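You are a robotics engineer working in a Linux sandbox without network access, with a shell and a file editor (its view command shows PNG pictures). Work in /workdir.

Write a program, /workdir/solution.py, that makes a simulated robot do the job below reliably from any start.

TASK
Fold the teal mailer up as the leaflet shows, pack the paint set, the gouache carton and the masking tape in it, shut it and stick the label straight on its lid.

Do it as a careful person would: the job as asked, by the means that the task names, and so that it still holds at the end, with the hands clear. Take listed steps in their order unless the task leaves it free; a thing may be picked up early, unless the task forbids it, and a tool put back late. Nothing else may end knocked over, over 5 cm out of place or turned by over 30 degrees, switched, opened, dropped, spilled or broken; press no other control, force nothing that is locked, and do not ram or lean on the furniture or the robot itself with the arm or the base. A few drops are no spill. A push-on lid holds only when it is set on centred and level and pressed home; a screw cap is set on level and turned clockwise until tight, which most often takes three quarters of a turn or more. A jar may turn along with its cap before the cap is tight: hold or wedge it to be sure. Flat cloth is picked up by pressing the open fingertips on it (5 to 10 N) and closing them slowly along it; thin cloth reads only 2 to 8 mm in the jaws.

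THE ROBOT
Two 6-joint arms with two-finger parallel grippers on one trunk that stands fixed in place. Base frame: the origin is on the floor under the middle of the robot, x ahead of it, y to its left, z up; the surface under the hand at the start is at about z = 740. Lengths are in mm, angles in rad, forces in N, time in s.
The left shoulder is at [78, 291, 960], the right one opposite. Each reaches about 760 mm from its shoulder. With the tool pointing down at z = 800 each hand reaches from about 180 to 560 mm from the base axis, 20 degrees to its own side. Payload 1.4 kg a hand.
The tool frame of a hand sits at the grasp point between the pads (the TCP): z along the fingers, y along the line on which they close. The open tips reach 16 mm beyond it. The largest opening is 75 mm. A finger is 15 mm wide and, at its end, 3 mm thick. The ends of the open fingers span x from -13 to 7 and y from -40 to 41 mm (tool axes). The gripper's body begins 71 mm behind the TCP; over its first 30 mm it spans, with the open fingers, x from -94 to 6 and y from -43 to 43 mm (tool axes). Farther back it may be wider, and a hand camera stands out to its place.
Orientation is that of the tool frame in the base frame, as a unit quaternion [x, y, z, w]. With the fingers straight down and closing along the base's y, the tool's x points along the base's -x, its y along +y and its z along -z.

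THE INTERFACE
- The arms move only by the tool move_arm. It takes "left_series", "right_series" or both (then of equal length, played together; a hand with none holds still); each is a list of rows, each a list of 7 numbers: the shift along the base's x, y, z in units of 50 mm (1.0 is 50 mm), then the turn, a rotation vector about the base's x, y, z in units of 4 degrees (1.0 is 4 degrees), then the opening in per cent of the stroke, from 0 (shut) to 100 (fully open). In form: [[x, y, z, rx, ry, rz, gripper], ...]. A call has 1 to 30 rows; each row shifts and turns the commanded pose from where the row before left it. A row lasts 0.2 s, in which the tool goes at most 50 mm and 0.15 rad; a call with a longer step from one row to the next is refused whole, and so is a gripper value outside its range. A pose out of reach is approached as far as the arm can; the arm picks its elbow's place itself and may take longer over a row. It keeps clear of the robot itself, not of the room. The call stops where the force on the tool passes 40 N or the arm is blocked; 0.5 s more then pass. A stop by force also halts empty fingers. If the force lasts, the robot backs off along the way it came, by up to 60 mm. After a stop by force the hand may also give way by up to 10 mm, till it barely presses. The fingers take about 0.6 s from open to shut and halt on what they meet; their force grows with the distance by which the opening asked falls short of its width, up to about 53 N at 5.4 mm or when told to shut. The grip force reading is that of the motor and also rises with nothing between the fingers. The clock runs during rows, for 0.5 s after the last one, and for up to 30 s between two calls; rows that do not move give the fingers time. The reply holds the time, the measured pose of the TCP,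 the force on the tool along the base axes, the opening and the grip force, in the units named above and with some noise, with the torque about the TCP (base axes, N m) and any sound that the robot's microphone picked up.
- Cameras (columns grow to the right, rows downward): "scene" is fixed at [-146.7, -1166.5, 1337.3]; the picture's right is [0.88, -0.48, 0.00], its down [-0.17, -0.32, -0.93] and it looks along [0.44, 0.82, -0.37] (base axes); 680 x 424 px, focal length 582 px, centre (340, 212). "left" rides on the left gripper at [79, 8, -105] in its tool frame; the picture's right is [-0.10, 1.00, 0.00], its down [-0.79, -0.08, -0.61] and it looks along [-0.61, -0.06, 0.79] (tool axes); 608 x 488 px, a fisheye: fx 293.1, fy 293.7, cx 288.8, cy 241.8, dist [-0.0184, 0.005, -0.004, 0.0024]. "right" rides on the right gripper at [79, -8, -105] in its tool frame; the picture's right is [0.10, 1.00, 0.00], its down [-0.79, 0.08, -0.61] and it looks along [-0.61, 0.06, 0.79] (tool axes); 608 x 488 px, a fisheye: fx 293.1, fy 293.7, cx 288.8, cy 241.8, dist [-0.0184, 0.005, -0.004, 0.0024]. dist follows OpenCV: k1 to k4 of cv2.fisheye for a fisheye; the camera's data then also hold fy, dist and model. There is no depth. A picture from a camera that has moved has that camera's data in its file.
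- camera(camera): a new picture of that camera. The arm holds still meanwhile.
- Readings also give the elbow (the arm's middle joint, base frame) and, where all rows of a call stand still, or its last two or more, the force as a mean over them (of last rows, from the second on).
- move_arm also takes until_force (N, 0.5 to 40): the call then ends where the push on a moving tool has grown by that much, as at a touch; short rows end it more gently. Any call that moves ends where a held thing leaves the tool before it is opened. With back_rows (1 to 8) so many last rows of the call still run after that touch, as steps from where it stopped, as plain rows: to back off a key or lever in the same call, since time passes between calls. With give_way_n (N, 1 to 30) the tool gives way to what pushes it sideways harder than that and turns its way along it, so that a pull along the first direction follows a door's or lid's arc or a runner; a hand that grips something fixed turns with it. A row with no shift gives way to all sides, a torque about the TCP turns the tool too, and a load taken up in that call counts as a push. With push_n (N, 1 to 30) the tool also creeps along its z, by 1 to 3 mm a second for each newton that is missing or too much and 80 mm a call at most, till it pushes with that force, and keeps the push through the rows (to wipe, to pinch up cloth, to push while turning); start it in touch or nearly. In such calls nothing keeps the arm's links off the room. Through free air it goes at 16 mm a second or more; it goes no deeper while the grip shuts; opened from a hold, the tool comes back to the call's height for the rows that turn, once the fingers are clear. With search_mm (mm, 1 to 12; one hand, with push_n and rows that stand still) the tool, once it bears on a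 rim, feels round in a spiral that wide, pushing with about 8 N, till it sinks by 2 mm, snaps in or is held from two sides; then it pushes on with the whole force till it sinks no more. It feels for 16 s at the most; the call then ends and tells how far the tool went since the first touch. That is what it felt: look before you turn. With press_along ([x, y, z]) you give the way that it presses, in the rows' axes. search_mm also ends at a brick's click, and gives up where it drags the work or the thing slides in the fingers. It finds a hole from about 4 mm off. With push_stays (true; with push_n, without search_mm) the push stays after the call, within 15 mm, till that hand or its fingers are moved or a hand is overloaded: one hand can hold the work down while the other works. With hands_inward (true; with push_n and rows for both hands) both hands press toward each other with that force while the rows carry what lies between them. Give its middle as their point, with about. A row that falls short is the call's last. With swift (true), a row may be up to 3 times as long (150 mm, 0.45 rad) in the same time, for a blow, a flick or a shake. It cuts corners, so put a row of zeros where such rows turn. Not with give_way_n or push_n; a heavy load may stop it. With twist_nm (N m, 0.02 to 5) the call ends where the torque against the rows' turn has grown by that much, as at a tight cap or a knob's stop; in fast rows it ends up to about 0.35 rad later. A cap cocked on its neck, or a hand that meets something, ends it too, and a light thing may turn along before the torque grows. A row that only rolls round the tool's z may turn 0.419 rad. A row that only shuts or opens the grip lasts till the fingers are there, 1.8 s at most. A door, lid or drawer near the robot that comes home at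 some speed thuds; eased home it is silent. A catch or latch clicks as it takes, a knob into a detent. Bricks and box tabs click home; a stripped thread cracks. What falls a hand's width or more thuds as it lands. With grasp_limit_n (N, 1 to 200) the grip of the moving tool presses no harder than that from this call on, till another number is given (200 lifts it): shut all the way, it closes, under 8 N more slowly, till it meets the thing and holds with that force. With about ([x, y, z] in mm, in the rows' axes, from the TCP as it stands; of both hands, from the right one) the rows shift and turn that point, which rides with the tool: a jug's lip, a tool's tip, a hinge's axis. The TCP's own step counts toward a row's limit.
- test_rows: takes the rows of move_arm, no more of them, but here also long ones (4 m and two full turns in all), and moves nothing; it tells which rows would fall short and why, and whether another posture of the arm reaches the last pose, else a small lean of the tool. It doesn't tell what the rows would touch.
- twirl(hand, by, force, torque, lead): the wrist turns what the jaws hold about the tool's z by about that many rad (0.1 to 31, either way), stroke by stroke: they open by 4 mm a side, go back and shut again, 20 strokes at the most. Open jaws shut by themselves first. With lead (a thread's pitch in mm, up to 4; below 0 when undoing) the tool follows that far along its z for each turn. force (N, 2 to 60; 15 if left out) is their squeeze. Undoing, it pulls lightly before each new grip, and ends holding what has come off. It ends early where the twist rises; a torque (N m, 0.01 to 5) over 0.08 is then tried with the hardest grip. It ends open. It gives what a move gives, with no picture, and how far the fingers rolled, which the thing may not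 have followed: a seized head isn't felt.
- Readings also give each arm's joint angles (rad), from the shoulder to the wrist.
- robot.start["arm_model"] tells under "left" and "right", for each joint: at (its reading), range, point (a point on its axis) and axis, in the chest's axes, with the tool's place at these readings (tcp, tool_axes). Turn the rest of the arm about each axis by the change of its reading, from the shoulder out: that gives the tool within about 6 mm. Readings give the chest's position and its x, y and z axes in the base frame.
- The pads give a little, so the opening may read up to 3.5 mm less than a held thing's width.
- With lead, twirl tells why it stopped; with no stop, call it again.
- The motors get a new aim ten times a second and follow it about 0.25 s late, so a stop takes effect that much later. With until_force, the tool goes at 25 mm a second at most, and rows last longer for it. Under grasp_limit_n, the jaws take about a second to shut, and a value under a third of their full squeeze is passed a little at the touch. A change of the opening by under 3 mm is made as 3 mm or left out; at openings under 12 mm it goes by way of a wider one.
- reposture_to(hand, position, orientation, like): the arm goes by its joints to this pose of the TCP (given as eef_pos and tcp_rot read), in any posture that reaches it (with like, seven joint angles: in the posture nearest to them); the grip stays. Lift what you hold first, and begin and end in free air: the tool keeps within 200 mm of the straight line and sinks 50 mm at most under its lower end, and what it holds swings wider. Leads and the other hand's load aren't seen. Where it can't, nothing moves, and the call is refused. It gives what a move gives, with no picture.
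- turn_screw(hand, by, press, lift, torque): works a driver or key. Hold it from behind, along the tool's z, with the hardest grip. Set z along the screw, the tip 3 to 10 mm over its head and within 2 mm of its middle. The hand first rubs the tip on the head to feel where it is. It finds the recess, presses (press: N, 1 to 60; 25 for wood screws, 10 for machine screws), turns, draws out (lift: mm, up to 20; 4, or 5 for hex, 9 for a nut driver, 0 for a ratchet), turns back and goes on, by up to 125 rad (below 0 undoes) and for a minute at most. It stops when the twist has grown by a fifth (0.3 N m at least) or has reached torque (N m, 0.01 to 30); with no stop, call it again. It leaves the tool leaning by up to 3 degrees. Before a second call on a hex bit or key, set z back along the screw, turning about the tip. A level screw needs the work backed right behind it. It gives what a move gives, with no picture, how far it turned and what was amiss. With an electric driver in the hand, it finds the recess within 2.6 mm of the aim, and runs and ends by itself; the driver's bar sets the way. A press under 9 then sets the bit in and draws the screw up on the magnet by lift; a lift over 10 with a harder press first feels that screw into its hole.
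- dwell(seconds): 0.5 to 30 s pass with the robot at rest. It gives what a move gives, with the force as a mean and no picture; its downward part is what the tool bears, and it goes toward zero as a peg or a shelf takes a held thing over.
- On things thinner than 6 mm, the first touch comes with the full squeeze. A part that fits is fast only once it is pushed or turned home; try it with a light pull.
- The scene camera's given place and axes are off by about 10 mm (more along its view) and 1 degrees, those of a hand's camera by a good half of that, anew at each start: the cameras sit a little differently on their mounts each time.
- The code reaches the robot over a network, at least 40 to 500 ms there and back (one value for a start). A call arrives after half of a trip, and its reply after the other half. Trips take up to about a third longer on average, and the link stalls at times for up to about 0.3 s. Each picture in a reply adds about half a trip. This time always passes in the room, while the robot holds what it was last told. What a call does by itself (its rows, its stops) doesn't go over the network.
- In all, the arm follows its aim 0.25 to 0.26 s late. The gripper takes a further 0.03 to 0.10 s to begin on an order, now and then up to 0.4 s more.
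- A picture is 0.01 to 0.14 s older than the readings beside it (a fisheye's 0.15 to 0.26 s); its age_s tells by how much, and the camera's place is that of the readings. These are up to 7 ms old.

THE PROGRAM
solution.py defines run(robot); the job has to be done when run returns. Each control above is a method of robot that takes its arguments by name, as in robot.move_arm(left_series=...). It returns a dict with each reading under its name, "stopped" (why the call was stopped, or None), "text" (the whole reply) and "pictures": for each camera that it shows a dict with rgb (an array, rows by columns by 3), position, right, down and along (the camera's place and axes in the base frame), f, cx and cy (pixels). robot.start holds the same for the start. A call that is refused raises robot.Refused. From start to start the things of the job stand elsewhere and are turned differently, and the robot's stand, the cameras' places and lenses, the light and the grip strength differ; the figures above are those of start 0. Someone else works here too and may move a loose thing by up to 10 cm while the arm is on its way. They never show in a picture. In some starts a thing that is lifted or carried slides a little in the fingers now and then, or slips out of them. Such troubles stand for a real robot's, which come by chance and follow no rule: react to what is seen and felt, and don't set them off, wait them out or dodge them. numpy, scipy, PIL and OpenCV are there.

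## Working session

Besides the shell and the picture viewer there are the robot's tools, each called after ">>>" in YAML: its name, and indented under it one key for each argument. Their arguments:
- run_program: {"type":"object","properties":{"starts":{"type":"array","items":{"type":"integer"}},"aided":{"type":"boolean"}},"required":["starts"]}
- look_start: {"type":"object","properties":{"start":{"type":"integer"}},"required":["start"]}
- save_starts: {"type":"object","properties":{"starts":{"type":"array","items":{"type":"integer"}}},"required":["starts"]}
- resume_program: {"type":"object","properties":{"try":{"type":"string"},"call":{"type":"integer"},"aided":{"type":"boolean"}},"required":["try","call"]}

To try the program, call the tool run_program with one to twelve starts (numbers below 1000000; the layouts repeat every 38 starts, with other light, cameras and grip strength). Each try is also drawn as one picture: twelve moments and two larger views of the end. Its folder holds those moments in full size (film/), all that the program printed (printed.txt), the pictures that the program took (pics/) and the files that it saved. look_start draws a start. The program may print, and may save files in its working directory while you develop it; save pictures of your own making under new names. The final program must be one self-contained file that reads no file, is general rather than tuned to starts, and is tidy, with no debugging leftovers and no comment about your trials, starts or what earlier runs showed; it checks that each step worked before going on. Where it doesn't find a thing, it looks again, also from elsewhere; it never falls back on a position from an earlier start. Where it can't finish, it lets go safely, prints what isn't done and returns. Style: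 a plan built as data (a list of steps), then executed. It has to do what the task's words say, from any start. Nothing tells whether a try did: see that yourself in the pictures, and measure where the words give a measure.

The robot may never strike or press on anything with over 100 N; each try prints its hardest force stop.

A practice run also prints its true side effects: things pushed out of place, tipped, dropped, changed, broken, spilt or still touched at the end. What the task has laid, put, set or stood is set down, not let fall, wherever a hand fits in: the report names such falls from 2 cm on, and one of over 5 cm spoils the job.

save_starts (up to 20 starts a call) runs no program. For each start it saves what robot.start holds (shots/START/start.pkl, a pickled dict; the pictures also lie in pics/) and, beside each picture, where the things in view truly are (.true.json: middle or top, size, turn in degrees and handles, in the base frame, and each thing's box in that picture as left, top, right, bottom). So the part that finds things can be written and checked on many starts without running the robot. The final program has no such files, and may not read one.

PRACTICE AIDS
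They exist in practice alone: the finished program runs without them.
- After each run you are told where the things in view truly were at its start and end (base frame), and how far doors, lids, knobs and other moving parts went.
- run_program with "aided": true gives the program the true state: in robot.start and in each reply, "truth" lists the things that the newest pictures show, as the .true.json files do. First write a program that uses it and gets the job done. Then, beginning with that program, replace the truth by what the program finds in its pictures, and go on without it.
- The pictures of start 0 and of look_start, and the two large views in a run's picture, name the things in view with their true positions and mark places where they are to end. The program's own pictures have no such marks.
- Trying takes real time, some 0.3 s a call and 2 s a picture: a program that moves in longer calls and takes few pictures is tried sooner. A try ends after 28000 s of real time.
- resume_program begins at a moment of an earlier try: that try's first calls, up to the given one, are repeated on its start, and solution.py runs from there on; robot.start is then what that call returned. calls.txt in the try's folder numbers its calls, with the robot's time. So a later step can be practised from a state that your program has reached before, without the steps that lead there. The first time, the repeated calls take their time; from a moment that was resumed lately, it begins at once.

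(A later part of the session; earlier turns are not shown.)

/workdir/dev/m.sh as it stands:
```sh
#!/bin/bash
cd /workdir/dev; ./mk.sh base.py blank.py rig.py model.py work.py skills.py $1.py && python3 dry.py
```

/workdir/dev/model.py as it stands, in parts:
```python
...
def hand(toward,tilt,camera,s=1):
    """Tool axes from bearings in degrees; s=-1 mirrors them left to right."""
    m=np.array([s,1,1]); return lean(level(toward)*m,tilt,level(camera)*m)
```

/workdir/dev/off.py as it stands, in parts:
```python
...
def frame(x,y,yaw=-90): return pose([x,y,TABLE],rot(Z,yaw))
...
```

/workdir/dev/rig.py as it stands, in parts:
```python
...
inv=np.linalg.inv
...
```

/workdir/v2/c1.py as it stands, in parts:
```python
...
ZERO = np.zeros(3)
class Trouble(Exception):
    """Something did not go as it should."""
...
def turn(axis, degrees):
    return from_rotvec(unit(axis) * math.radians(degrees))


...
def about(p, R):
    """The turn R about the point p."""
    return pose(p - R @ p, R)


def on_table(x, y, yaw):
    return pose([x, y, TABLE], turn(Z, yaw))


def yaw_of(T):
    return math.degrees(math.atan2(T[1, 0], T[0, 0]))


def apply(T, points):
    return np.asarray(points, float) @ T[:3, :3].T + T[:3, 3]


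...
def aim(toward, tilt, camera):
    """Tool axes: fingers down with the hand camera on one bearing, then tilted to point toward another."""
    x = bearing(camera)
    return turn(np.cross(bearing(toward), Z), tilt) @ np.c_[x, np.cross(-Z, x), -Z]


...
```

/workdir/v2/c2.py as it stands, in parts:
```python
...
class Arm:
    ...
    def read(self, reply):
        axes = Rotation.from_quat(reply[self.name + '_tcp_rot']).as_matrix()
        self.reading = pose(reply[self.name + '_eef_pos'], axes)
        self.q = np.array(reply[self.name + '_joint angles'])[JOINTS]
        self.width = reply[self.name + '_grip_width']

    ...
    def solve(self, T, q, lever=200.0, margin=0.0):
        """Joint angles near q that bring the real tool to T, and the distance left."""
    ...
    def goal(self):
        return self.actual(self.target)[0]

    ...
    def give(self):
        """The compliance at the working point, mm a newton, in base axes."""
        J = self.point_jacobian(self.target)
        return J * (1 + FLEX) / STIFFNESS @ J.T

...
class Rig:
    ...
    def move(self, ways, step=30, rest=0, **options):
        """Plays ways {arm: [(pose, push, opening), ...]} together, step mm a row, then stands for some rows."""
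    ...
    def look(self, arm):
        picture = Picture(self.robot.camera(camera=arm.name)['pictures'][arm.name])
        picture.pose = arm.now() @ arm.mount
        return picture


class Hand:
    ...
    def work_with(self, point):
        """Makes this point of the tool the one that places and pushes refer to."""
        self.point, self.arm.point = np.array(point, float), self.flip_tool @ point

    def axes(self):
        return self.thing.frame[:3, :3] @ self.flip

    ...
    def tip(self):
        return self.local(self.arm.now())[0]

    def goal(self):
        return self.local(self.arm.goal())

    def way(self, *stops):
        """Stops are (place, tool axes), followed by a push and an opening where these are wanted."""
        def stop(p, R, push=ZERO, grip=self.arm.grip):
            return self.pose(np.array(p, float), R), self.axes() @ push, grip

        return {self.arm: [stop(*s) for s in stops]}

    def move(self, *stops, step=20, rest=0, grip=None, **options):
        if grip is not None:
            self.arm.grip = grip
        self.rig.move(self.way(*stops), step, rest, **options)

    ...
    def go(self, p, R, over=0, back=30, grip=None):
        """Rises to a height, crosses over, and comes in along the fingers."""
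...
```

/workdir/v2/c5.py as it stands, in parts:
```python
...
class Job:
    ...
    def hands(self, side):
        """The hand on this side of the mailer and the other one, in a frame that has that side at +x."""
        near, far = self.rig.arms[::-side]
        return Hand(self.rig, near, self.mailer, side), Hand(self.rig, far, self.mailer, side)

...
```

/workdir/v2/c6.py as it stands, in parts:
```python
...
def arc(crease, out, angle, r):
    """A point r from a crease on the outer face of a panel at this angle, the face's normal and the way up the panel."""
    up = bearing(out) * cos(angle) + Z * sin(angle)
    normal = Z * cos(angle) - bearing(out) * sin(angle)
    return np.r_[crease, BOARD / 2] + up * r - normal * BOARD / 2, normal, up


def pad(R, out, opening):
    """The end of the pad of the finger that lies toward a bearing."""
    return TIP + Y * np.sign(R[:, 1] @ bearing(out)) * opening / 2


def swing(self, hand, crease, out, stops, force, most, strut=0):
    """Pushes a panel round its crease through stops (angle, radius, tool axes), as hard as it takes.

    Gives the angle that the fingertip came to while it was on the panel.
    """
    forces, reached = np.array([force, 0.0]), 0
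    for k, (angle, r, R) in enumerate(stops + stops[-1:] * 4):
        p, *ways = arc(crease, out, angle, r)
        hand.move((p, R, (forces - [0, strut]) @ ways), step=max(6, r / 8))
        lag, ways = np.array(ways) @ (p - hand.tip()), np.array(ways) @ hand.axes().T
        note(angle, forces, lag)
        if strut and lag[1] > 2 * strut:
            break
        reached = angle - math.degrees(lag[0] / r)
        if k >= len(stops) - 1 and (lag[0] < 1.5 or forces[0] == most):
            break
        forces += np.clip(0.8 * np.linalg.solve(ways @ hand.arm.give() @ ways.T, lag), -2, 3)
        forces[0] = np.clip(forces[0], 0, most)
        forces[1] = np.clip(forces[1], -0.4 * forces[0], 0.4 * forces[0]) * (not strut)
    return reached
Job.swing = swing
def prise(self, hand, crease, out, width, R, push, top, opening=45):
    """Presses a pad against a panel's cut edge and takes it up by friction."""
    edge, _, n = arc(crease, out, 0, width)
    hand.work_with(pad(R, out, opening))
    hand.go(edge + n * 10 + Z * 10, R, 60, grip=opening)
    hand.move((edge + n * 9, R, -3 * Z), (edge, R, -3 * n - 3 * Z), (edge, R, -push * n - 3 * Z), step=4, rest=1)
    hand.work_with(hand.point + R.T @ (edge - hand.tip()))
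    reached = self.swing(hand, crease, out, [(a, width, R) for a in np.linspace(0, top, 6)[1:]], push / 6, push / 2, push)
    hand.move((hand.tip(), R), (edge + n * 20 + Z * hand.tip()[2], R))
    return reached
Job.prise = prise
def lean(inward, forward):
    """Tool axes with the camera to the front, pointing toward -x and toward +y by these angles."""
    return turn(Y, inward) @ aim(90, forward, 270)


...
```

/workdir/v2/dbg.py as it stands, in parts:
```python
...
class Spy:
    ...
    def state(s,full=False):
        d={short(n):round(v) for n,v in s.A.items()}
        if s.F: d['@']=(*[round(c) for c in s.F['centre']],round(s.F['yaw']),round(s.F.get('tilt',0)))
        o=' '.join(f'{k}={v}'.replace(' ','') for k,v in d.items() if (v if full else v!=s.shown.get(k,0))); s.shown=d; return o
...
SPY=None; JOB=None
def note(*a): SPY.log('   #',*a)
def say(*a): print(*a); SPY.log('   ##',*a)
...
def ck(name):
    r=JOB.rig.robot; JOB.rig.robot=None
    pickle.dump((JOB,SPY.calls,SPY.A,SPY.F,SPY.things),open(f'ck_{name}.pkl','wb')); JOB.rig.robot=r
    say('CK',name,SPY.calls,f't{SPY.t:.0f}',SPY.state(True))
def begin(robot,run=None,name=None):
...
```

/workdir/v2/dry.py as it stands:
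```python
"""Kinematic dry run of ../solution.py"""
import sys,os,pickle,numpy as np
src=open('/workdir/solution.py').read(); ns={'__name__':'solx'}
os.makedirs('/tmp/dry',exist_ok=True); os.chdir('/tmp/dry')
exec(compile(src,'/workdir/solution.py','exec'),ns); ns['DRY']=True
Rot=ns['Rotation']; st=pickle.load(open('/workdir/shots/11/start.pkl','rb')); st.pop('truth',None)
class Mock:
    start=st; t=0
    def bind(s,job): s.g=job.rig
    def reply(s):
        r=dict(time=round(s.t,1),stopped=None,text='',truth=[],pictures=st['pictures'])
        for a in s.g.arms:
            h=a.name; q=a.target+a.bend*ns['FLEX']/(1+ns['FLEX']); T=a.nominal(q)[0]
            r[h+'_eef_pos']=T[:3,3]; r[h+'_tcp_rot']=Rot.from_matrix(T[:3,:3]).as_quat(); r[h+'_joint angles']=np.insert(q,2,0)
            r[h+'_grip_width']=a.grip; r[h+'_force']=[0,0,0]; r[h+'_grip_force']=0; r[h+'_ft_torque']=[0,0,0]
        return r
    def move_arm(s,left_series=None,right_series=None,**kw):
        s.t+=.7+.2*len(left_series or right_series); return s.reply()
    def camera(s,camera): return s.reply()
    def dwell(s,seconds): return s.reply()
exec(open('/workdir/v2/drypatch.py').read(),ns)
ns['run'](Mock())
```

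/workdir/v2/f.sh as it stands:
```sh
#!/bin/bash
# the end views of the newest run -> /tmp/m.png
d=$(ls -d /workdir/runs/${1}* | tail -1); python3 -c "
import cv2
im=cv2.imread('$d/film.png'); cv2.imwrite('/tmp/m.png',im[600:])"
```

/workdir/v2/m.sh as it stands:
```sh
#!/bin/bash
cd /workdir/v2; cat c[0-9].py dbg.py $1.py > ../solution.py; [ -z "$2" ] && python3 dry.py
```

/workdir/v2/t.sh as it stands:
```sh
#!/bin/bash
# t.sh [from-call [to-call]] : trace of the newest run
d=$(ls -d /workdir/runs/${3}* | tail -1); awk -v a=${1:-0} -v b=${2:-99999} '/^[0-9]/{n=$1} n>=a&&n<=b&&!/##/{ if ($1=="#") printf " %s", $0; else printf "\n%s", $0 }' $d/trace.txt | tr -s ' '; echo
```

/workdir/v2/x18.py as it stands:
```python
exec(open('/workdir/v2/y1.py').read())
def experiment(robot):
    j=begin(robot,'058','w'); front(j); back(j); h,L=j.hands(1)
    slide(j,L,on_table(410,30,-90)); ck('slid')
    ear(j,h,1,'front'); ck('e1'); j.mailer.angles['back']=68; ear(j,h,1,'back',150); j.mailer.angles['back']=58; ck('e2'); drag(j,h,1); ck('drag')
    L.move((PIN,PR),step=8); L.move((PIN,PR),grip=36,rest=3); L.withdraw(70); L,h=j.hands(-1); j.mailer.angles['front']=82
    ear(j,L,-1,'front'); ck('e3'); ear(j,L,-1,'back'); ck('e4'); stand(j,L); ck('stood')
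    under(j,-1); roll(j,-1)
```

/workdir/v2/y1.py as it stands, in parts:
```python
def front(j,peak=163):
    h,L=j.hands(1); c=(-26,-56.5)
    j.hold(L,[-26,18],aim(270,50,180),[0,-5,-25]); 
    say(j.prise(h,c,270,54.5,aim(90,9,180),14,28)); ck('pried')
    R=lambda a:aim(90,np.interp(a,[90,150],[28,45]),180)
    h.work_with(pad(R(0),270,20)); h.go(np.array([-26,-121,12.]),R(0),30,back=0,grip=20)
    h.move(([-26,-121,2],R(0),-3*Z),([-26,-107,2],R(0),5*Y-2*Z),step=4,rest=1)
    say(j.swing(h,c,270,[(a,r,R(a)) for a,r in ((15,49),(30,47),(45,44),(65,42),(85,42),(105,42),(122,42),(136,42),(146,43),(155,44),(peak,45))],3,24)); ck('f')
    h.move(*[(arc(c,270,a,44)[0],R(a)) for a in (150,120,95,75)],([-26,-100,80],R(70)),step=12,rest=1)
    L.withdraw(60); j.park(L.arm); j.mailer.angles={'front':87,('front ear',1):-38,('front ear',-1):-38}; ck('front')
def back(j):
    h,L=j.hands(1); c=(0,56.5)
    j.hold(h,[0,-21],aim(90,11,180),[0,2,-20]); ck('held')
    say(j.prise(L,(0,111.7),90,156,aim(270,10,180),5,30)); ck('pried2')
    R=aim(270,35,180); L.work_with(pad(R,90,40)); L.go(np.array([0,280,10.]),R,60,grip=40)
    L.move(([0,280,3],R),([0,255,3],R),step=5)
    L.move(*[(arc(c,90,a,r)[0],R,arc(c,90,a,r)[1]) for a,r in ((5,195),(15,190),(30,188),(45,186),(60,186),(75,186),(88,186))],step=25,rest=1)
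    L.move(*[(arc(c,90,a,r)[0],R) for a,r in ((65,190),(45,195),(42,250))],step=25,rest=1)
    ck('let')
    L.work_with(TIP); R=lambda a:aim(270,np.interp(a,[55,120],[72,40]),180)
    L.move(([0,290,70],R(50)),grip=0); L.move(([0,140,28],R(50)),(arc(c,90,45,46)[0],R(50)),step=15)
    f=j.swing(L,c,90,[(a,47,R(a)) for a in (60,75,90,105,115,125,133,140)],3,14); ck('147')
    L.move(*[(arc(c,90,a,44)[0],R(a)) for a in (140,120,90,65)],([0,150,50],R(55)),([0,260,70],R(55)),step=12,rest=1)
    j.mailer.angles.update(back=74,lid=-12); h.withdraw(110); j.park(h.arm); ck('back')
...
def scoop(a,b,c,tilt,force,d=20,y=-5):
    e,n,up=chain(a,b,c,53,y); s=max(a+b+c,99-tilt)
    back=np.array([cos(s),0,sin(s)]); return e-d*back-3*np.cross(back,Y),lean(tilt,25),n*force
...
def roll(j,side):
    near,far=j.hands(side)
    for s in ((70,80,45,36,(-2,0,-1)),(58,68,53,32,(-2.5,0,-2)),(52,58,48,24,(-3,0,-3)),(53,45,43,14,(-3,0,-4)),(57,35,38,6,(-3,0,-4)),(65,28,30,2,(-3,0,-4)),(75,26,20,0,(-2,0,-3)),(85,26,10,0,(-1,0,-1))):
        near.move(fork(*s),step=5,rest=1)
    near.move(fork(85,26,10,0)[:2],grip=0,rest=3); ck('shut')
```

```bash
cd /workdir/v2; python3 - <<'E'
s=open('c6.py').read()
s=s.replace("""    hand.move((hand.tip(), R), (edge + n * 20 + Z * hand.tip()[2], R))
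    return reached""","    return reached")
open('c6.py','w').write(s)
s=open('y1.py').read()
s=s.replace("14,28)); ck('pried')","14,28)); R=h.goal()[1]; h.move((h.tip(),R),([-26,-131,h.tip()[2]],R)); ck('pried')")
a=s.index("    say(j.prise(L,(0,111.7)"); b=s.index("    ck('let')")
s=s[:a]+"""def back2(j):
    h,L=j.hands(1); c=(0,56.5)
    say(j.prise(L,(0,111.7),90,156,aim(270,10,180),5,25)); ck('pried2')
    L.move(*[(arc(c,90,a,r)[0],aim(270,t,180),arc(c,90,a,r)[1]-s*arc(c,90,a,r)[2]) for a,r,t,s in ((25,205,16,4),(31,196,26,2),(38,190,35,0),(48,188,35,0),(60,186,35,0),(75,186,35,0),(88,186,35,0))],step=20,rest=1); note(SPY.state(True))
    R=aim(270,35,180)
    L.move(*[(arc(c,90,a,r)[0],R) for a,r in ((65,190),(45,195),(42,250))],step=25,rest=1)
"""+s[b:]
open('y1.py','w').write(s)
s=open('x18.py').read().replace("begin(robot,'058','w'); front(j); back(j);","begin(robot,'080','held'); back2(j);"); open('x18.py','w').write(s)
E
./m.sh x18 >/dev/null; grep 'GAP\|JOI\|BODY' /tmp/dry/trace.txt
```

```text
(no output)
```

>>> resume_program:
  try: "080_start11"
  call: 122
  aided: true

```text
start 11: the program ran to its end; ended at 429 s after 73 calls; force stops 0; side effects: pc mailer is still touched; picture: runs/081_start11/film.png
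truly, at the start (base frame, mm): teal mailer middle [424.0, 25.0, 741.0], turned -67.0 degrees; paint set middle [518.0, 330.0, 750.0], turned 20.0 degrees; teal mailer inside top [428.0, 27.0, 743.0], turned -67.0 degrees; gouache carton middle [405.0, 340.0, 751.0], turned 161.0 degrees; masking tape middle [441.0, 507.0, 749.0], turned 161.0 degrees; label middle [473.0, -305.0, 815.0], turned -85.0 degrees; teal mailer left inner wall middle [353.0, 193.0, 741.0], turned to 0.0 degrees (shut 90.0, open 0.0); sienna watercolour pan middle [393.0, -558.0, 752.0], turned -91.0 degrees; teal mailer left wall top middle [365.0, 165.0, 741.0], turned to 0.0 degrees (shut 90.0, open 0.0); teal mailer left outer wall middle [377.0, 136.0, 741.0], turned to -0.0 degrees (shut 90.0, open 0.0); lime watercolour pan middle [457.0, -557.0, 752.0], turned -84.0 degrees; rose watercolour pan middle [393.0, -603.0, 752.0], turned -90.0 degrees; teal mailer left front ear middle [303.0, 98.0, 741.0], turned to -0.0 degrees (shut 90.0, open 0.0); label feeder middle [523.0, -301.0, 777.0], turned -85.0 degrees; teal mailer left back ear middle [455.0, 163.0, 741.0], turned to 0.0 degrees (shut 90.0, open 0.0); grey watercolour pan middle [457.0, -605.0, 752.0], turned -93.0 degrees
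truly, at the end (base frame, mm): teal mailer middle [348.0, -83.0, 741.0], turned -16.0 degrees; paint set middle [518.0, 330.0, 750.0], turned 20.0 degrees; teal mailer inside top [349.0, -79.0, 743.0], turned -16.0 degrees; gouache carton middle [405.0, 340.0, 751.0], turned 161.0 degrees; masking tape middle [441.0, 507.0, 749.0], turned 161.0 degrees; label middle [473.0, -305.0, 815.0], turned -85.0 degrees; teal mailer tuck flap middle [412.0, 138.0, 779.0], turned to 57.7 degrees (shut 90.0, open 0.0); teal mailer lid middle [394.0, 77.0, 749.0], turned to 8.0 degrees (shut 90.0, open 0.0); teal mailer right outer wall middle [464.0, -116.0, 742.0], turned to 0.1 degrees (shut 90.0, open 0.0); teal mailer right back ear middle [481.0, -35.0, 742.0], turned to 0.4 degrees (shut 90.0, open 0.0); teal mailer back wall middle [371.0, -2.0, 741.0], turned to -0.0 degrees (shut 90.0, open 0.0); teal mailer right wall top middle [493.0, -125.0, 742.0], turned to 0.1 degrees (shut 90.0, open 0.0); teal mailer front wall middle [332.0, -136.0, 769.0], turned to 92.7 degrees (shut 90.0, open 0.0); teal mailer left lid wing middle [296.0, 106.0, 749.0], turned to 0.2 degrees (shut 90.0, open 0.0); teal mailer right front ear middle [434.0, -180.0, 768.0], turned to -35.7 degrees (shut 90.0, open 0.0); teal mailer right inner wall middle [523.0, -134.0, 742.0], turned to 0.0 degrees (shut 90.0, open 0.0)
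truly, parts that move: teal mailer left inner wall turns from 90 (shut) to 0 (open) degrees: 0 at the start, 0 to 0 on the way, 0 at the end; teal mailer left wall top turns from 90 (shut) to 0 (open) degrees: 0 at the start, 0 to 0.1 on the way, 0.1 at the end; teal mailer left outer wall turns from 90 (shut) to 0 (open) degrees: -0 at the start, -0 to 0.1 on the way, 0 at the end; teal mailer left front ear turns from 90 (shut) to 0 (open) degrees: -0 at the start, -78.9 to 0.1 on the way, -41.6 at the end; teal mailer left back ear turns from 90 (shut) to 0 (open) degrees: 0 at the start, 0 to 0.5 on the way, 0.5 at the end; teal mailer tuck flap turns from 90 (shut) to 0 (open) degrees: 0 at the start, 0 to 119.1 on the way, 57.7 at the end; teal mailer left lid wing turns from 90 (shut) to 0 (open) degrees: 0.3 at the start, 0.2 to 0.3 on the way, 0.2 at the end; teal mailer lid turns from 90 (shut) to 0 (open) degrees: 0 at the start, 0 to 35.6 on the way, 8 at the end
24.681738616230298
CK pried2 131 t272 FEl=-42 FEr=-42 fr=87 ba=9 li=11 fl=3 @=(381,-31,741,3,0)
CK let 133 t279 FEl=-42 FEr=-42 fr=87 li=11 fl=1 @=(381,-31,741,3,0)
CK 147 143 t294 FEl=-42 FEr=-42 fr=87 li=19 fl=119 @=(382,-106,741,-3,0)
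CK back 146 t306 FEl=-42 FEr=-42 fr=87 li=13 fl=50 @=(380,-86,742,-3,0)
CK slid 152 t326 FEl=-42 FEr=-42 fr=87 li=13 fl=50 @=(381,-71,766,1,12)
CK e1 155 t338 FEl=-42 FEr=-42 fr=82 ba=-2 li=6 fl=50 @=(381,-73,752,1,4)
CK e2 158 t348 FEl=-42 FEr=-36 fr=93 ba=-2 li=4 fl=50 @=(349,-74,748,-8,2)
CK drag 164 t361 FEl=-42 FEr=-36 fr=93 fl=50 @=(349,-74,741,-8,0)
CK e3 170 t379 FEl=-42 FEr=-36 fr=93 li=8 fl=50 @=(349,-74,741,-8,0)
CK e4 173 t389 FEl=-42 FEr=-36 fr=93 ba=4 li=26 fl=67 @=(348,-82,741,-17,0)
CK stood 176 t397 FEl=-42 FEr=-36 fr=93 li=14 fl=63 @=(348,-83,741,-16,0)
CK under 181 t408 FEl=-42 FEr=-36 fr=93 li=14 fl=63 @=(348,-83,741,-16,0)
CK up 186 t416 FEl=-42 FEr=-36 fr=93 li=14 fl=63 @=(348,-83,741,-16,0)
CK shut 195 t429 FEl=-42 FEr=-36 fr=93 li=8 fl=58 @=(348,-83,741,-16,0)
END 195 t429 FEl=-42 FEr=-36 fr=93 li=8 fl=58 @=(348,-83,741,-16,0) []
```

```bash
cd /workdir/v2; ./t.sh 129 136; ./t.sh 112 121 065
```

```text
129 L -1,261,53 e-1,2,-1 f-0,-5,-1 w46 | ba=8 li=9 fl=2 # 20.0 [ 0.3 -0. ] [ 1.3 -1.8]
130 L -2,257,66 e-2,3,-0 f-0,-5,-2 w46 | ba=9 li=11 fl=3 # 25.0 [ 0.6 -0. ] [ 1.6 -2.9]
131 L -1,257,67 e-1,3,1 f-0,-5,-1 w46 | # 25.0 [ 0.8 -0. ] [ 0.9 -3.2]
132 L 2,58,192 e2,-7,5 f-0,-1,0 w45 | ba=0 # FEl=-42 FEr=-42 fr=87 li=11 fl=3 @=(381,-31,741,3,0)
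133 L 1,242,168 e1,-1,1 w45 | fl=1
134 L 1,289,71 e1,-1,1 w0 | li=20
135 L 33,119,34 e33,29,1 w0 !li,fl | li=11 fl=3 @=(383,-88,741,-1,0)
136 L 29,104,55 e29,23,13 f-0,-3,2 w0 | li=19 fl=2 @=(383,-96,741,-2,0) # 60 [3. 0.] [ 13.1 -23.1]

112 R 1,-25,9 e1,0,6 f0,2,-20 w0 | 
113 L 1,283,38 e1,-1,-1 w40 | 
114 L -0,276,10 e-0,-2,-0 w40 | 
115 L 2,269,2 e2,1,2 f-0,-5,-3 w41 | 
116 L 4,199,142 e4,-16,-3 f-0,-4,-3 w40 | li=5 # prised [ 3.7 -16.3 -0.6]
117 L 0,289,143 e0,-1,1 w40 | fl=1
118 L 1,297,35 e1,-0,1 w40 | 
119 L 0,278,11 e0,-2,1 w40 | 
120 L 1,260,4 e1,5,1 w40 | fl=0
121 L 1,64,188 e1,-1,1 f-0,-1,0 w40 | ba=72 li=22 fl=3
```

```bash
cd /workdir/v2; cat > x19.py <<'E'
exec(open('/workdir/v2/y1.py').read())
def experiment(robot):
    j=begin(robot,'081','pried2'); h,L=j.hands(1); c=(0,56.5); L.work_with(L.arm.point if 0 else pad(aim(270,10,180),90,45))
    for a,r,t,s in ((22,207,12,5),(25,205,16,4),(28,200,20,3),(31,196,26,2),(34,193,30,1),(38,190,35,0),(48,188,35,0),(60,186,35,0)):
        p,n,u=arc(c,90,a,r); L.move((p,aim(270,t,180),n-s*u),step=10,rest=1); j.rig.look(L.arm); note(a,r,SPY.state(True))
E
./m.sh x19 n
```

```text
(no output)
```

>>> resume_program:
  try: "081_start11"
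  call: 131
  aided: true

```text
start 11: the program ran to its end; ended at 284 s after 16 calls; force stops 0; side effects: pc mailer is still touched; pc mailer flap is still touched; picture: runs/082_start11/film.png
truly, at the start (base frame, mm): teal mailer middle [424.0, 25.0, 741.0], turned -67.0 degrees; paint set middle [518.0, 330.0, 750.0], turned 20.0 degrees; teal mailer inside top [428.0, 27.0, 743.0], turned -67.0 degrees; gouache carton middle [405.0, 340.0, 751.0], turned 161.0 degrees; masking tape middle [441.0, 507.0, 749.0], turned 161.0 degrees; label middle [473.0, -305.0, 815.0], turned -85.0 degrees; teal mailer left inner wall middle [353.0, 193.0, 741.0], turned to 0.0 degrees (shut 90.0, open 0.0); sienna watercolour pan middle [393.0, -558.0, 752.0], turned -91.0 degrees; teal mailer left wall top middle [365.0, 165.0, 741.0], turned to 0.0 degrees (shut 90.0, open 0.0); teal mailer left outer wall middle [377.0, 136.0, 741.0], turned to -0.0 degrees (shut 90.0, open 0.0); lime watercolour pan middle [457.0, -557.0, 752.0], turned -84.0 degrees; rose watercolour pan middle [393.0, -603.0, 752.0], turned -90.0 degrees; teal mailer left front ear middle [303.0, 98.0, 741.0], turned to -0.0 degrees (shut 90.0, open 0.0); label feeder middle [523.0, -301.0, 777.0], turned -85.0 degrees; teal mailer left back ear middle [455.0, 163.0, 741.0], turned to 0.0 degrees (shut 90.0, open 0.0); grey watercolour pan middle [457.0, -605.0, 752.0], turned -93.0 degrees
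truly, at the end (base frame, mm): teal mailer middle [381.0, -31.0, 741.0], turned 3.0 degrees; paint set middle [518.0, 330.0, 750.0], turned 20.0 degrees; teal mailer inside top [380.0, -27.0, 743.0], turned 3.0 degrees; gouache carton middle [405.0, 340.0, 751.0], turned 161.0 degrees; masking tape middle [441.0, 507.0, 749.0], turned 161.0 degrees; label middle [473.0, -305.0, 815.0], turned -85.0 degrees; teal mailer front wall middle [384.0, -89.0, 769.0], turned to 87.4 degrees (shut 90.0, open 0.0); teal mailer tuck flap middle [372.0, 115.0, 880.0], turned to 5.7 degrees (shut 90.0, open 0.0); teal mailer back wall middle [376.0, 52.0, 746.0], turned to 10.0 degrees (shut 90.0, open 0.0); teal mailer left front ear middle [277.0, -112.0, 767.0], turned to -41.7 degrees (shut 90.0, open 0.0); teal mailer left outer wall middle [260.0, -38.0, 741.0], turned to -0.0 degrees (shut 90.0, open 0.0); teal mailer right front ear middle [493.0, -99.0, 767.0], turned to -41.7 degrees (shut 90.0, open 0.0); teal mailer lid middle [373.0, 95.0, 804.0], turned to 63.5 degrees (shut 90.0, open 0.0); teal mailer right outer wall middle [502.0, -24.0, 742.0], turned to 0.1 degrees (shut 90.0, open 0.0); teal mailer left wall top middle [229.0, -40.0, 742.0], turned to 0.1 degrees (shut 90.0, open 0.0); teal mailer left back ear middle [261.0, 44.0, 746.0], turned to 0.1 degrees (shut 90.0, open 0.0)
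truly, parts that move: teal mailer left inner wall turns from 90 (shut) to 0 (open) degrees: 0 at the start, 0 to 0 on the way, 0 at the end; teal mailer left wall top turns from 90 (shut) to 0 (open) degrees: 0 at the start, 0 to 0.1 on the way, 0.1 at the end; teal mailer left outer wall turns from 90 (shut) to 0 (open) degrees: -0 at the start, -0 to -0 on the way, -0 at the end; teal mailer left front ear turns from 90 (shut) to 0 (open) degrees: -0 at the start, -41.7 to -0 on the way, -41.7 at the end; teal mailer left back ear turns from 90 (shut) to 0 (open) degrees: 0 at the start, 0 to 0.1 on the way, 0.1 at the end; teal mailer front wall turns from 90 (shut) to 0 (open) degrees: 87.4 at the start, 87.4 to 87.4 on the way, 87.4 at the end; teal mailer back wall turns from 90 (shut) to 0 (open) degrees: 0 at the start, 0 to 12.4 on the way, 10 at the end; teal mailer right front ear turns from 90 (shut) to 0 (open) degrees: -41.7 at the start, -41.7 to -41.7 on the way, -41.7 at the end
END 147 t284 FEl=-42 FEr=-42 fr=87 ba=10 li=64 fl=6 @=(381,-31,741,3,0) []
```

```bash
cd /workdir/v2; ./t.sh | sed 's/FEl=-42 FEr=-42 fr=87//'; cat p.py
```

```text
132 L 2,254,80 e2,5,2 f-0,-5,-1 w46 | ba=10 li=13 fl=4 # 22 207  ba=10 li=13 fl=4 @=(381,-31,741,3,0)
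134 L 2,251,87 e2,8,1 f-0,-4,-1 w46 | ba=12 li=14 fl=5 # 25 205  ba=12 li=14 fl=5 @=(381,-31,741,3,0)
136 L 2,247,95 e2,13,1 f-0,-3,-1 w46 | li=16 # 28 200  ba=12 li=16 fl=5 @=(381,-31,741,3,0)
138 L 2,243,101 e2,18,0 f-0,-2,-0 w46 | li=19 fl=6 # 31 196  ba=12 li=19 fl=6 @=(381,-31,741,3,0)
140 L 2,237,108 e2,20,-0 f-0,-1,0 w46 | ba=9 li=27 # 34 193  ba=9 li=27 fl=6 @=(381,-31,741,3,0)
142 L 2,223,119 e2,16,2 f-0,-1,1 w45 | ba=4 li=40 # 38 190  ba=4 li=40 fl=6 @=(381,-31,741,3,0)
144 L 2,190,144 e2,6,4 f-0,-1,1 w45 | ba=3 li=56 # 48 188  ba=3 li=56 fl=6 @=(381,-31,741,3,0)
146 L 2,152,167 e2,1,5 f-0,-1,1 w45 | ba=10 li=64 # 60 186  ba=10 li=64 fl=6 @=(381,-31,741,3,0)
import sys
exec(open('/workdir/v2/off.py').read())
run=sys.argv[1]; P=pics(run); sel=eval(sys.argv[2]) if len(sys.argv)>2 else range(len(P))
crop=eval(sys.argv[3]) if len(sys.argv)>3 else None
ims=[P[i]['p'].rgb for i in sel]
if crop: ims=[cv2.resize(i[crop[1]:crop[3],crop[0]:crop[2]],None,fx=crop[4],fy=crop[4],interpolation=cv2.INTER_CUBIC) for i in ims]
sheet(ims,min(len(ims),int(sys.argv[4]) if len(sys.argv)>4 else 2)); print([P[i]['call'] for i in sel])
```

```bash
cd /workdir/v2; python3 - <<'E'
s=open('y1.py').read()
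a=s.index("    say(j.prise(L,(0,111.7)"); b=s.index("    R=aim(270,35,180)\n")
s=s[:a]+"""    R=aim(270,14,180); say(j.prise(L,(0,95),90,172.5,R,5,38)); note(SPY.state(True)); L.move((L.tip(),R),(L.tip()+[0,50,-20],R)); ck('pried2')
    R=aim(270,35,180); L.work_with(pad(R,90,40)); L.go(np.array([0,280,10.]),R,60,grip=40)
    L.move(([0,280,5],R),([0,250,5],R),step=5,rest=1)
    if L.tip()[1]>258: raise Trouble('not under')
    L.move(*[(arc(c,90,a,r)[0],R,arc(c,90,a,r)[1]) for a,r in ((5,192),(15,190),(30,188),(45,186),(60,186),(75,186),(88,186))],step=25,rest=1)
"""+s[b:]
s=s.replace("-52","-52")
open('y1.py','w').write(s)
E
./m.sh x18 >/dev/null; grep 'GAP\|JOI\|BODY' /tmp/dry/trace.txt
```

```text
(no output)
```

>>> resume_program:
  try: "080_start11"
  call: 122
  aided: true

```text
start 11: the program ran to its end; ended at 441 s after 79 calls; force stops 0; side effects: pc mailer is still touched; pc mailer left front ear is still touched; pc mailer right back ear is still touched; pc mailer right side is still touched; picture: runs/083_start11/film.png
truly, at the start (base frame, mm): teal mailer middle [424.0, 25.0, 741.0], turned -67.0 degrees; paint set middle [518.0, 330.0, 750.0], turned 20.0 degrees; teal mailer inside top [428.0, 27.0, 743.0], turned -67.0 degrees; gouache carton middle [405.0, 340.0, 751.0], turned 161.0 degrees; masking tape middle [441.0, 507.0, 749.0], turned 161.0 degrees; label middle [473.0, -305.0, 815.0], turned -85.0 degrees; teal mailer left inner wall middle [353.0, 193.0, 741.0], turned to 0.0 degrees (shut 90.0, open 0.0); sienna watercolour pan middle [393.0, -558.0, 752.0], turned -91.0 degrees; teal mailer left wall top middle [365.0, 165.0, 741.0], turned to 0.0 degrees (shut 90.0, open 0.0); teal mailer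 left outer wall middle [377.0, 136.0, 741.0], turned to -0.0 degrees (shut 90.0, open 0.0); lime watercolour pan middle [457.0, -557.0, 752.0], turned -84.0 degrees; rose watercolour pan middle [393.0, -603.0, 752.0], turned -90.0 degrees; teal mailer left front ear middle [303.0, 98.0, 741.0], turned to -0.0 degrees (shut 90.0, open 0.0); label feeder middle [523.0, -301.0, 777.0], turned -85.0 degrees; teal mailer left back ear middle [455.0, 163.0, 741.0], turned to 0.0 degrees (shut 90.0, open 0.0); grey watercolour pan middle [457.0, -605.0, 752.0], turned -93.0 degrees
truly, at the end (base frame, mm): teal mailer middle [413.0, 24.0, 741.0], turned -94.0 degrees; paint set middle [518.0, 330.0, 750.0], turned 20.0 degrees; teal mailer inside top [417.0, 24.0, 743.0], turned -94.0 degrees; gouache carton middle [405.0, 340.0, 751.0], turned 161.0 degrees; masking tape middle [441.0, 507.0, 749.0], turned 161.0 degrees; label middle [473.0, -305.0, 815.0], turned -85.0 degrees; teal mailer left front ear middle [384.0, 117.0, 770.0], turned to 86.5 degrees (shut 90.0, open 0.0); teal mailer right back ear middle [438.0, -69.0, 767.0], turned to 87.0 degrees (shut 90.0, open 0.0); teal mailer right outer wall middle [405.0, -97.0, 742.0], turned to 0.2 degrees (shut 90.0, open 0.0); teal mailer right front ear middle [372.0, -64.0, 770.0], turned to 88.9 degrees (shut 90.0, open 0.0); teal mailer left outer wall middle [421.0, 145.0, 742.0], turned to 0.7 degrees (shut 90.0, open 0.0); teal mailer left back ear middle [453.0, 124.0, 767.0], turned to 60.0 degrees (shut 90.0, open 0.0); teal mailer right wall top middle [403.0, -128.0, 742.0], turned to 0.2 degrees (shut 90.0, open 0.0); teal mailer left wall top middle [422.0, 175.0, 744.0], turned to 30.6 degrees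 (shut 90.0, open 0.0); teal mailer left inner wall middle [424.0, 201.0, 759.0], turned to -0.7 degrees (shut 90.0, open 0.0); teal mailer right inner wall middle [401.0, -158.0, 742.0], turned to 0.0 degrees (shut 90.0, open 0.0)
truly, parts that move: teal mailer left inner wall turns from 90 (shut) to 0 (open) degrees: 0 at the start, -0.7 to 14 on the way, -0.7 at the end; teal mailer left wall top turns from 90 (shut) to 0 (open) degrees: 0 at the start, 0 to 66.7 on the way, 30.6 at the end; teal mailer left outer wall turns from 90 (shut) to 0 (open) degrees: -0 at the start, -0.9 to 1.3 on the way, 0.7 at the end; teal mailer left front ear turns from 90 (shut) to 0 (open) degrees: -0 at the start, -41.7 to 172 on the way, 86.5 at the end; teal mailer left back ear turns from 90 (shut) to 0 (open) degrees: 0 at the start, -3 to 115.8 on the way, 60 at the end; teal mailer front wall turns from 90 (shut) to 0 (open) degrees: 87.4 at the start, 62.7 to 90.7 on the way, 82.8 at the end; teal mailer back wall turns from 90 (shut) to 0 (open) degrees: 0 at the start, 0 to 136.2 on the way, 92.4 at the end; teal mailer right front ear turns from 90 (shut) to 0 (open) degrees: -41.7 at the start, -41.7 to 172 on the way, 88.9 at the end
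38.230310204882805
CK pried2 132 t275 FEl=-42 FEr=-42 fr=87 li=5 fl=1 @=(381,-31,741,3,0)
CK let 137 t287 FEl=-42 FEr=-42 fr=87 ba=30 li=8 fl=1 @=(381,-31,741,3,0)
CK 147 148 t303 FEl=-42 BEl=-3 FEr=-42 fr=87 ba=136 li=-35 BEr=-3 fl=1 @=(381,-31,741,3,0)
CK back 152 t317 FEl=-42 BEl=-1 FEr=-42 fr=87 ba=69 li=-15 BEr=-1 fl=-1 @=(381,-31,741,3,0)
CK slid 158 t337 FEl=-42 BEl=-1 FEr=-42 fr=90 ba=64 li=-16 BEr=-1 fl=-1 @=(407,25,742,-90,0)
CK e1 161 t349 FEl=-42 BEl=-1 FEr=92 fr=90 ba=64 li=-16 BEr=-1 fl=-1 @=(407,25,742,-90,0)
CK e2 164 t359 FEl=-42 BEl=-1 FEr=92 fr=90 ba=54 li=-16 BEr=76 fl=-1 @=(407,25,742,-90,0)
CK drag 170 t372 FEl=-42 BEl=-1 FEr=92 fr=90 ba=92 li=-16 BEr=91 fl=-1 @=(407,25,741,-90,0)
CK e3 176 t390 FEl=91 BEl=-1 FEr=92 fr=63 ba=92 li=-16 BEr=91 fl=-1 @=(407,25,741,-90,0)
CK e4 179 t400 FEl=91 BEl=98 FEr=92 fr=63 ba=92 li=-16 BEr=89 fl=-1 @=(412,24,741,-93,0)
CK stood 182 t408 FEl=91 BEl=98 FEr=91 fr=82 ba=92 li=-15 BEr=88 fl=-1 @=(414,24,741,-94,0)
CK under 187 t419 Il=10 Tl=12 Ol=1 FEl=91 BEl=98 FEr=89 fr=82 ba=92 Or=1 li=-15 BEr=87 fl=-1 @=(414,24,742,-94,0)
CK up 192 t426 Il=-1 Tl=31 Ol=1 FEl=91 BEl=60 FEr=89 fr=82 ba=92 Or=1 li=-15 BEr=87 Wr=-1 fl=-1 @=(414,24,741,-94,0)
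CK shut 201 t441 Il=-1 Tl=31 Ol=1 FEl=86 BEl=60 FEr=89 fr=83 ba=92 li=-15 BEr=87 Wr=-1 fl=-1 @=(413,24,741,-94,0)
END 201 t441 Il=-1 Tl=31 Ol=1 FEl=86 BEl=60 FEr=89 fr=83 ba=92 li=-15 BEr=87 Wr=-1 fl=-1 @=(413,24,741,-94,0) [147, 148]
```

```bash
cd /workdir/v2; ./t.sh 168 192; ./f.sh
```

```text
168 R 91,31,24 e1,6,8 f0,0,-7 w2 !BEr | ba=75 BEr=92 @=(407,25,741,-90,0)
169 R 91,31,24 e1,6,8 f0,0,-7 w2 !BEr | 
170 R 90,24,13 e0,-1,-2 f0,0,-14 w2 !BEr,li,Wr | ba=92 BEr=91
171 L -31,-58,35 e4,-1,3 w2 !fr | @=(407,25,742,-90,0)
172 L -32,-56,35 e3,1,3 w36 | @=(407,25,741,-90,0)
173 L -63,-55,98 e2,1,2 w36 | 
174 L -96,-110,25 e0,1,1 w0 !FEl | FEl=-40 fr=89
175 L -54,-58,32 e1,-10,2 f0,-3,-0 w0 | FEl=172 fr=63 # FEl=172 BEl=-1 FEr=92 fr=63 ba=92 li=-16 BEr=91 fl=-1 @=(407,25,741,-90,0)
176 L -78,-27,81 e2,2,3 w0 | FEl=91
177 L -157,85,32 e2,2,3 w0 | 
178 L -80,56,25 e-25,12,-4 f0,3,-0 w0 !BEl,Wl,ba | BEl=116 BEr=89 @=(413,24,741,-93,0) # FEl=91 BEl=116 FEr=92 fr=63 ba=92 li=-16 BEr=89 fl=-1 @=(413,24,741,-93,0)
179 L -78,30,77 e2,5,3 w0 | BEl=98 @=(412,24,741,-93,0)
180 L -45,-96,46 e0,-1,1 w0 | fr=75 li=-15
181 L -45,-66,47 e0,-4,5 f0,3,0 w0 | FEr=91 fr=82 BEr=88 @=(414,24,741,-94,0)
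182 L -42,-89,82 e3,1,2 w0 | 
183 R 96,23,11 e5,-2,-4 f0,0,-6 w2 !BEr,Wr,li | FEr=89 Or=5 @=(414,24,749,-94,5)
184 L -233,-12,27 e-0,2,-1 w0 | @=(413,24,749,-94,5)
185 L -222,-2,14 e0,3,0 w0 | 
186 L -200,-4,6 e-8,1,-2 f1,0,0 w0 | Ol=-1 @=(414,24,749,-94,5)
187 L -197,-4,9 e-0,1,-1 f0,0,1 w0 R 95,24,13 e5,-1,-2 f0,0,-14 w3 !BEr,li,Wr | Il=10 Tl=12 Ol=1 Or=1 BEr=87 @=(414,24,742,-94,0)
188 L -182,-7,37 e1,-2,-3 f1,0,1 w0 | Il=14 Tl=31 FEr=90 @=(414,24,743,-94,1)
189 L -159,-5,66 e2,-0,-2 f1,0,1 w0 | Il=12 Tl=67 FEr=89 @=(414,24,742,-94,0)
190 L -129,-6,88 e7,-1,3 f1,0,0 w0 | Il=-1 Tl=31 @=(414,24,741,-94,0)
191 L -102,-7,97 e7,-2,3 f2,0,-0 w0 | BEl=60
192 L -75,-7,92 e5,-2,-2 f2,0,-1 w0 | Wr=-1
```

View /tmp/m.png

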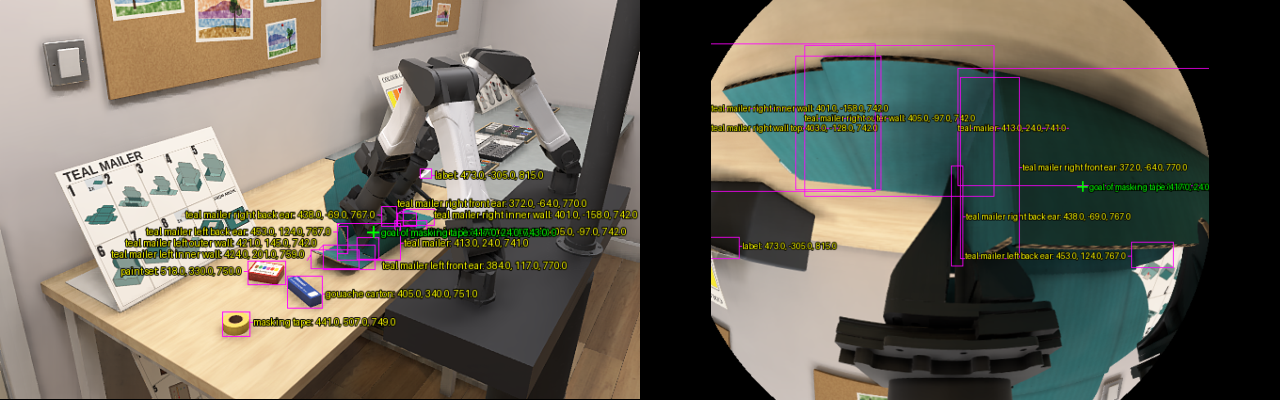

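```bash
cd /workdir/v2; cat >> dbg.py <<'E'
def true_frame(): return on_table(*SPY.F['centre'][:2],SPY.F['yaw'])
def cheat(angles=True):
    JOB.mailer.frame=JOB.gauge@true_frame()
    if angles: JOB.mailer.angles.update(SPY.A)
E
cat > x19.py <<'E'
exec(open('/workdir/v2/y1.py').read())
def reach(h,p,R,push=ZERO,tol=2,most=4,n=3,**k):
    f=np.zeros(3); p=np.array(p,float)
    for _ in range(n):
        h.move((p,R,push+f),rest=1,**k); lag=p-h.tip()
        if norm(lag)<tol: break
        f=f+np.linalg.solve(h.axes().T@h.arm.give()@h.axes(),lag)*.8; f*=min(1,most/norm(f))
    return lag
def experiment(robot):
    j=begin(robot,'058','w'); G=j.mailer.frame@inv(true_frame()); say(G[:2,3],j.mailer.frame[:2,3],yaw_of(G))
    j=begin(robot,'083','stood'); j.gauge=G; cheat(); near,far=j.hands(-1); say(far.tip(),far.goal()[0])
    p,R=far.goal(); T=about(np.array([-93,0,0.]),turn(Y,-6))
    far.move((apply(T,p),T[:3,:3]@R,-6*Z),step=8,rest=2); Rn=lean(42,25)
    near.go(np.array([222,-5,16.]),Rn,110,back=20,grip=0)
    near.move(([222,-5,11],Rn),step=5); reach(near,[186,-5,11],Rn,step=5)
    j.rig.move({**far.way((p,R,-14*Z)),**near.way(scoop(10,6,4,42,.7,24))},step=6,rest=2); ck('under')
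    for s in ((22,11,6,44,1.2),(38,15,8,46,1.5),(55,18,8,46,1.5),(72,20,8,44,2),(88,22,9,42,2)): near.move(scoop(*s,d=22),step=8)
    ck('up'); roll(j,-1)
E
./m.sh x19 >/dev/null; grep 'GAP\|JOI\|BODY' /tmp/dry/trace.txt; true
```

```text
(no output)
```

>>> resume_program:
  try: "083_start11"
  call: 182
  aided: true

```text
start 11: the program ran to its end; ended at 444 s after 22 calls; force stops 0; side effects: pc mailer is still touched; pc mailer right front ear is still touched; pc mailer left front ear is still touched; pc mailer right back ear is still touched; pc mailer right side is still touched; pc mailer right dust is still touched; picture: runs/084_start11/film.png
truly, at the start (base frame, mm): teal mailer middle [424.0, 25.0, 741.0], turned -67.0 degrees; paint set middle [518.0, 330.0, 750.0], turned 20.0 degrees; teal mailer inside top [428.0, 27.0, 743.0], turned -67.0 degrees; gouache carton middle [405.0, 340.0, 751.0], turned 161.0 degrees; masking tape middle [441.0, 507.0, 749.0], turned 161.0 degrees; label middle [473.0, -305.0, 815.0], turned -85.0 degrees; teal mailer left inner wall middle [353.0, 193.0, 741.0], turned to 0.0 degrees (shut 90.0, open 0.0); sienna watercolour pan middle [393.0, -558.0, 752.0], turned -91.0 degrees; teal mailer left wall top middle [365.0, 165.0, 741.0], turned to 0.0 degrees (shut 90.0, open 0.0); teal mailer left outer wall middle [377.0, 136.0, 741.0], turned to -0.0 degrees (shut 90.0, open 0.0); lime watercolour pan middle [457.0, -557.0, 752.0], turned -84.0 degrees; rose watercolour pan middle [393.0, -603.0, 752.0], turned -90.0 degrees; teal mailer left front ear middle [303.0, 98.0, 741.0], turned to -0.0 degrees (shut 90.0, open 0.0); label feeder middle [523.0, -301.0, 777.0], turned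 -85.0 degrees; teal mailer left back ear middle [455.0, 163.0, 741.0], turned to 0.0 degrees (shut 90.0, open 0.0); grey watercolour pan middle [457.0, -605.0, 752.0], turned -93.0 degrees
truly, at the end (base frame, mm): teal mailer middle [413.0, 21.0, 741.0], turned -94.0 degrees; paint set middle [518.0, 330.0, 750.0], turned 20.0 degrees; teal mailer inside top [417.0, 20.0, 743.0], turned -94.0 degrees; gouache carton middle [405.0, 340.0, 751.0], turned 161.0 degrees; masking tape middle [441.0, 507.0, 749.0], turned 161.0 degrees; label middle [473.0, -305.0, 815.0], turned -85.0 degrees; teal mailer right back ear middle [437.0, -73.0, 767.0], turned to 86.9 degrees (shut 90.0, open 0.0); teal mailer left front ear middle [385.0, 113.0, 771.0], turned to 89.4 degrees (shut 90.0, open 0.0); teal mailer right outer wall middle [405.0, -100.0, 742.0], turned to 0.7 degrees (shut 90.0, open 0.0); teal mailer left outer wall middle [422.0, 141.0, 742.0], turned to 0.7 degrees (shut 90.0, open 0.0); teal mailer right front ear middle [372.0, -67.0, 771.0], turned to 89.9 degrees (shut 90.0, open 0.0); teal mailer left back ear middle [455.0, 120.0, 767.0], turned to 60.0 degrees (shut 90.0, open 0.0); teal mailer right wall top middle [402.0, -131.0, 742.0], turned to 0.2 degrees (shut 90.0, open 0.0); teal mailer left wall top middle [424.0, 172.0, 744.0], turned to 31.0 degrees (shut 90.0, open 0.0); teal mailer left inner wall middle [426.0, 197.0, 760.0], turned to -0.6 degrees (shut 90.0, open 0.0); teal mailer right inner wall middle [400.0, -161.0, 743.0], turned to 0.0 degrees (shut 90.0, open 0.0)
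truly, parts that move: teal mailer left inner wall turns from 90 (shut) to 0 (open) degrees: 0 at the start, -0.7 to 13.6 on the way, -0.6 at the end; teal mailer left wall top turns from 90 (shut) to 0 (open) degrees: 0 at the start, -0.8 to 69.1 on the way, 31 at the end; teal mailer left outer wall turns from 90 (shut) to 0 (open) degrees: -0 at the start, -1 to 1.2 on the way, 0.7 at the end; teal mailer left front ear turns from 90 (shut) to 0 (open) degrees: -0 at the start, -41.7 to 172 on the way, 89.4 at the end; teal mailer left back ear turns from 90 (shut) to 0 (open) degrees: 0 at the start, -3 to 115.8 on the way, 60 at the end; teal mailer front wall turns from 90 (shut) to 0 (open) degrees: 87.4 at the start, 62.7 to 90.7 on the way, 82.5 at the end; teal mailer back wall turns from 90 (shut) to 0 (open) degrees: 0 at the start, 0 to 136.2 on the way, 92.4 at the end; teal mailer right front ear turns from 90 (shut) to 0 (open) degrees: -41.7 at the start, -41.7 to 172 on the way, 89.9 at the end
[-1.  -4.3] [380.2 -32.5] 0.41388324385633474
[-85.5  25.7  12.5] [-81.2  27.3  15.4]
CK under 190 t422 Il=8 Tl=9 Ol=1 FEl=91 BEl=98 FEr=90 fr=82 ba=92 Or=1 li=-15 BEr=87 Wr=-1 fl=-1 @=(414,21,741,-95,0)
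CK up 195 t429 Il=-1 Tl=31 Ol=1 FEl=91 BEl=60 FEr=90 fr=82 ba=92 Or=1 li=-15 BEr=87 Wr=-1 fl=-1 @=(413,20,741,-94,0)
CK shut 204 t444 Il=-1 Tl=31 Ol=1 FEl=89 BEl=60 FEr=90 fr=82 ba=92 Or=1 li=-15 BEr=87 Wr=-1 fl=-1 @=(413,21,741,-94,0)
END 204 t444 Il=-1 Tl=31 Ol=1 FEl=89 BEl=60 FEr=90 fr=82 ba=92 Or=1 li=-15 BEr=87 Wr=-1 fl=-1 @=(413,21,741,-94,0) []
```

```bash
cd /workdir/v2; ./t.sh
```

```text
183 R 88,26,11 e5,-1,-5 f0,0,-6 w2 !BEr,Wr,li | FEr=89 Or=5 @=(413,24,749,-94,5)
184 L -235,-11,29 e-1,2,-0 w0 | BEr=87
185 L -223,-1,16 e-1,4,0 w0 | 
186 L -222,-2,11 e-0,3,-0 w0 | 
187 L -205,-2,5 e-19,3,-6 w0 | Il=-1 Tl=-1 Ol=-1 Or=4 @=(414,23,749,-94,5)
188 L -204,2,6 e-18,7,-6 f4,1,-1 w0 | Ol=0 @=(415,22,748,-95,4)
189 L -203,3,6 e-17,8,-5 f4,1,-1 w0 | @=(415,21,748,-95,4)
190 L -201,2,5 e-7,7,-3 f0,-0,1 w0 R 91,26,13 e9,-1,-3 f0,0,-14 w3 !li,BEr,Wr | Il=8 Tl=9 Ol=1 FEr=90 Or=1 Wr=-1 @=(414,21,741,-95,0)
191 L -183,-2,36 e-1,3,-2 f1,0,1 w0 | Il=14 Tl=33 @=(413,20,742,-94,0)
192 L -159,-3,66 e1,2,-0 f1,0,1 w0 | Il=12 Tl=69 BEl=60 @=(413,20,741,-94,0)
193 L -131,-4,86 e6,1,3 f1,0,0 w0 | Il=-1 Tl=31
194 L -102,-7,93 e7,-2,1 f2,0,-0 w0 | 
195 L -76,-7,92 e6,-2,-1 f2,0,-1 w0 | 
196 L -81,-9,65 e7,-4,-2 f2,0,-1 w44 | 
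197 L -72,-12,51 e8,-7,-3 f2,0,-2 w53 | 
198 L -66,-15,41 e8,-10,-7 f3,0,-3 w48 | FEl=95
199 L -65,-18,31 e9,-13,-9 f3,0,-4 w44 !FEl | @=(413,21,741,-94,0)
200 L -63,-15,25 e12,-10,-8 f3,0,-4 w37 !FEl | FEl=100
201 L -67,-15,20 e13,-10,-8 f3,0,-4 w30 !FEl | FEl=102
202 L -76,-11,19 e9,-6,-7 f2,0,-3 w20 !FEl | FEl=95
203 L -85,-6,22 e5,-1,-4 f1,0,-1 w9 !FEl | FEl=92
204 L -89,-6,23 e1,-1,-3 w2 !FEl | FEl=89
```

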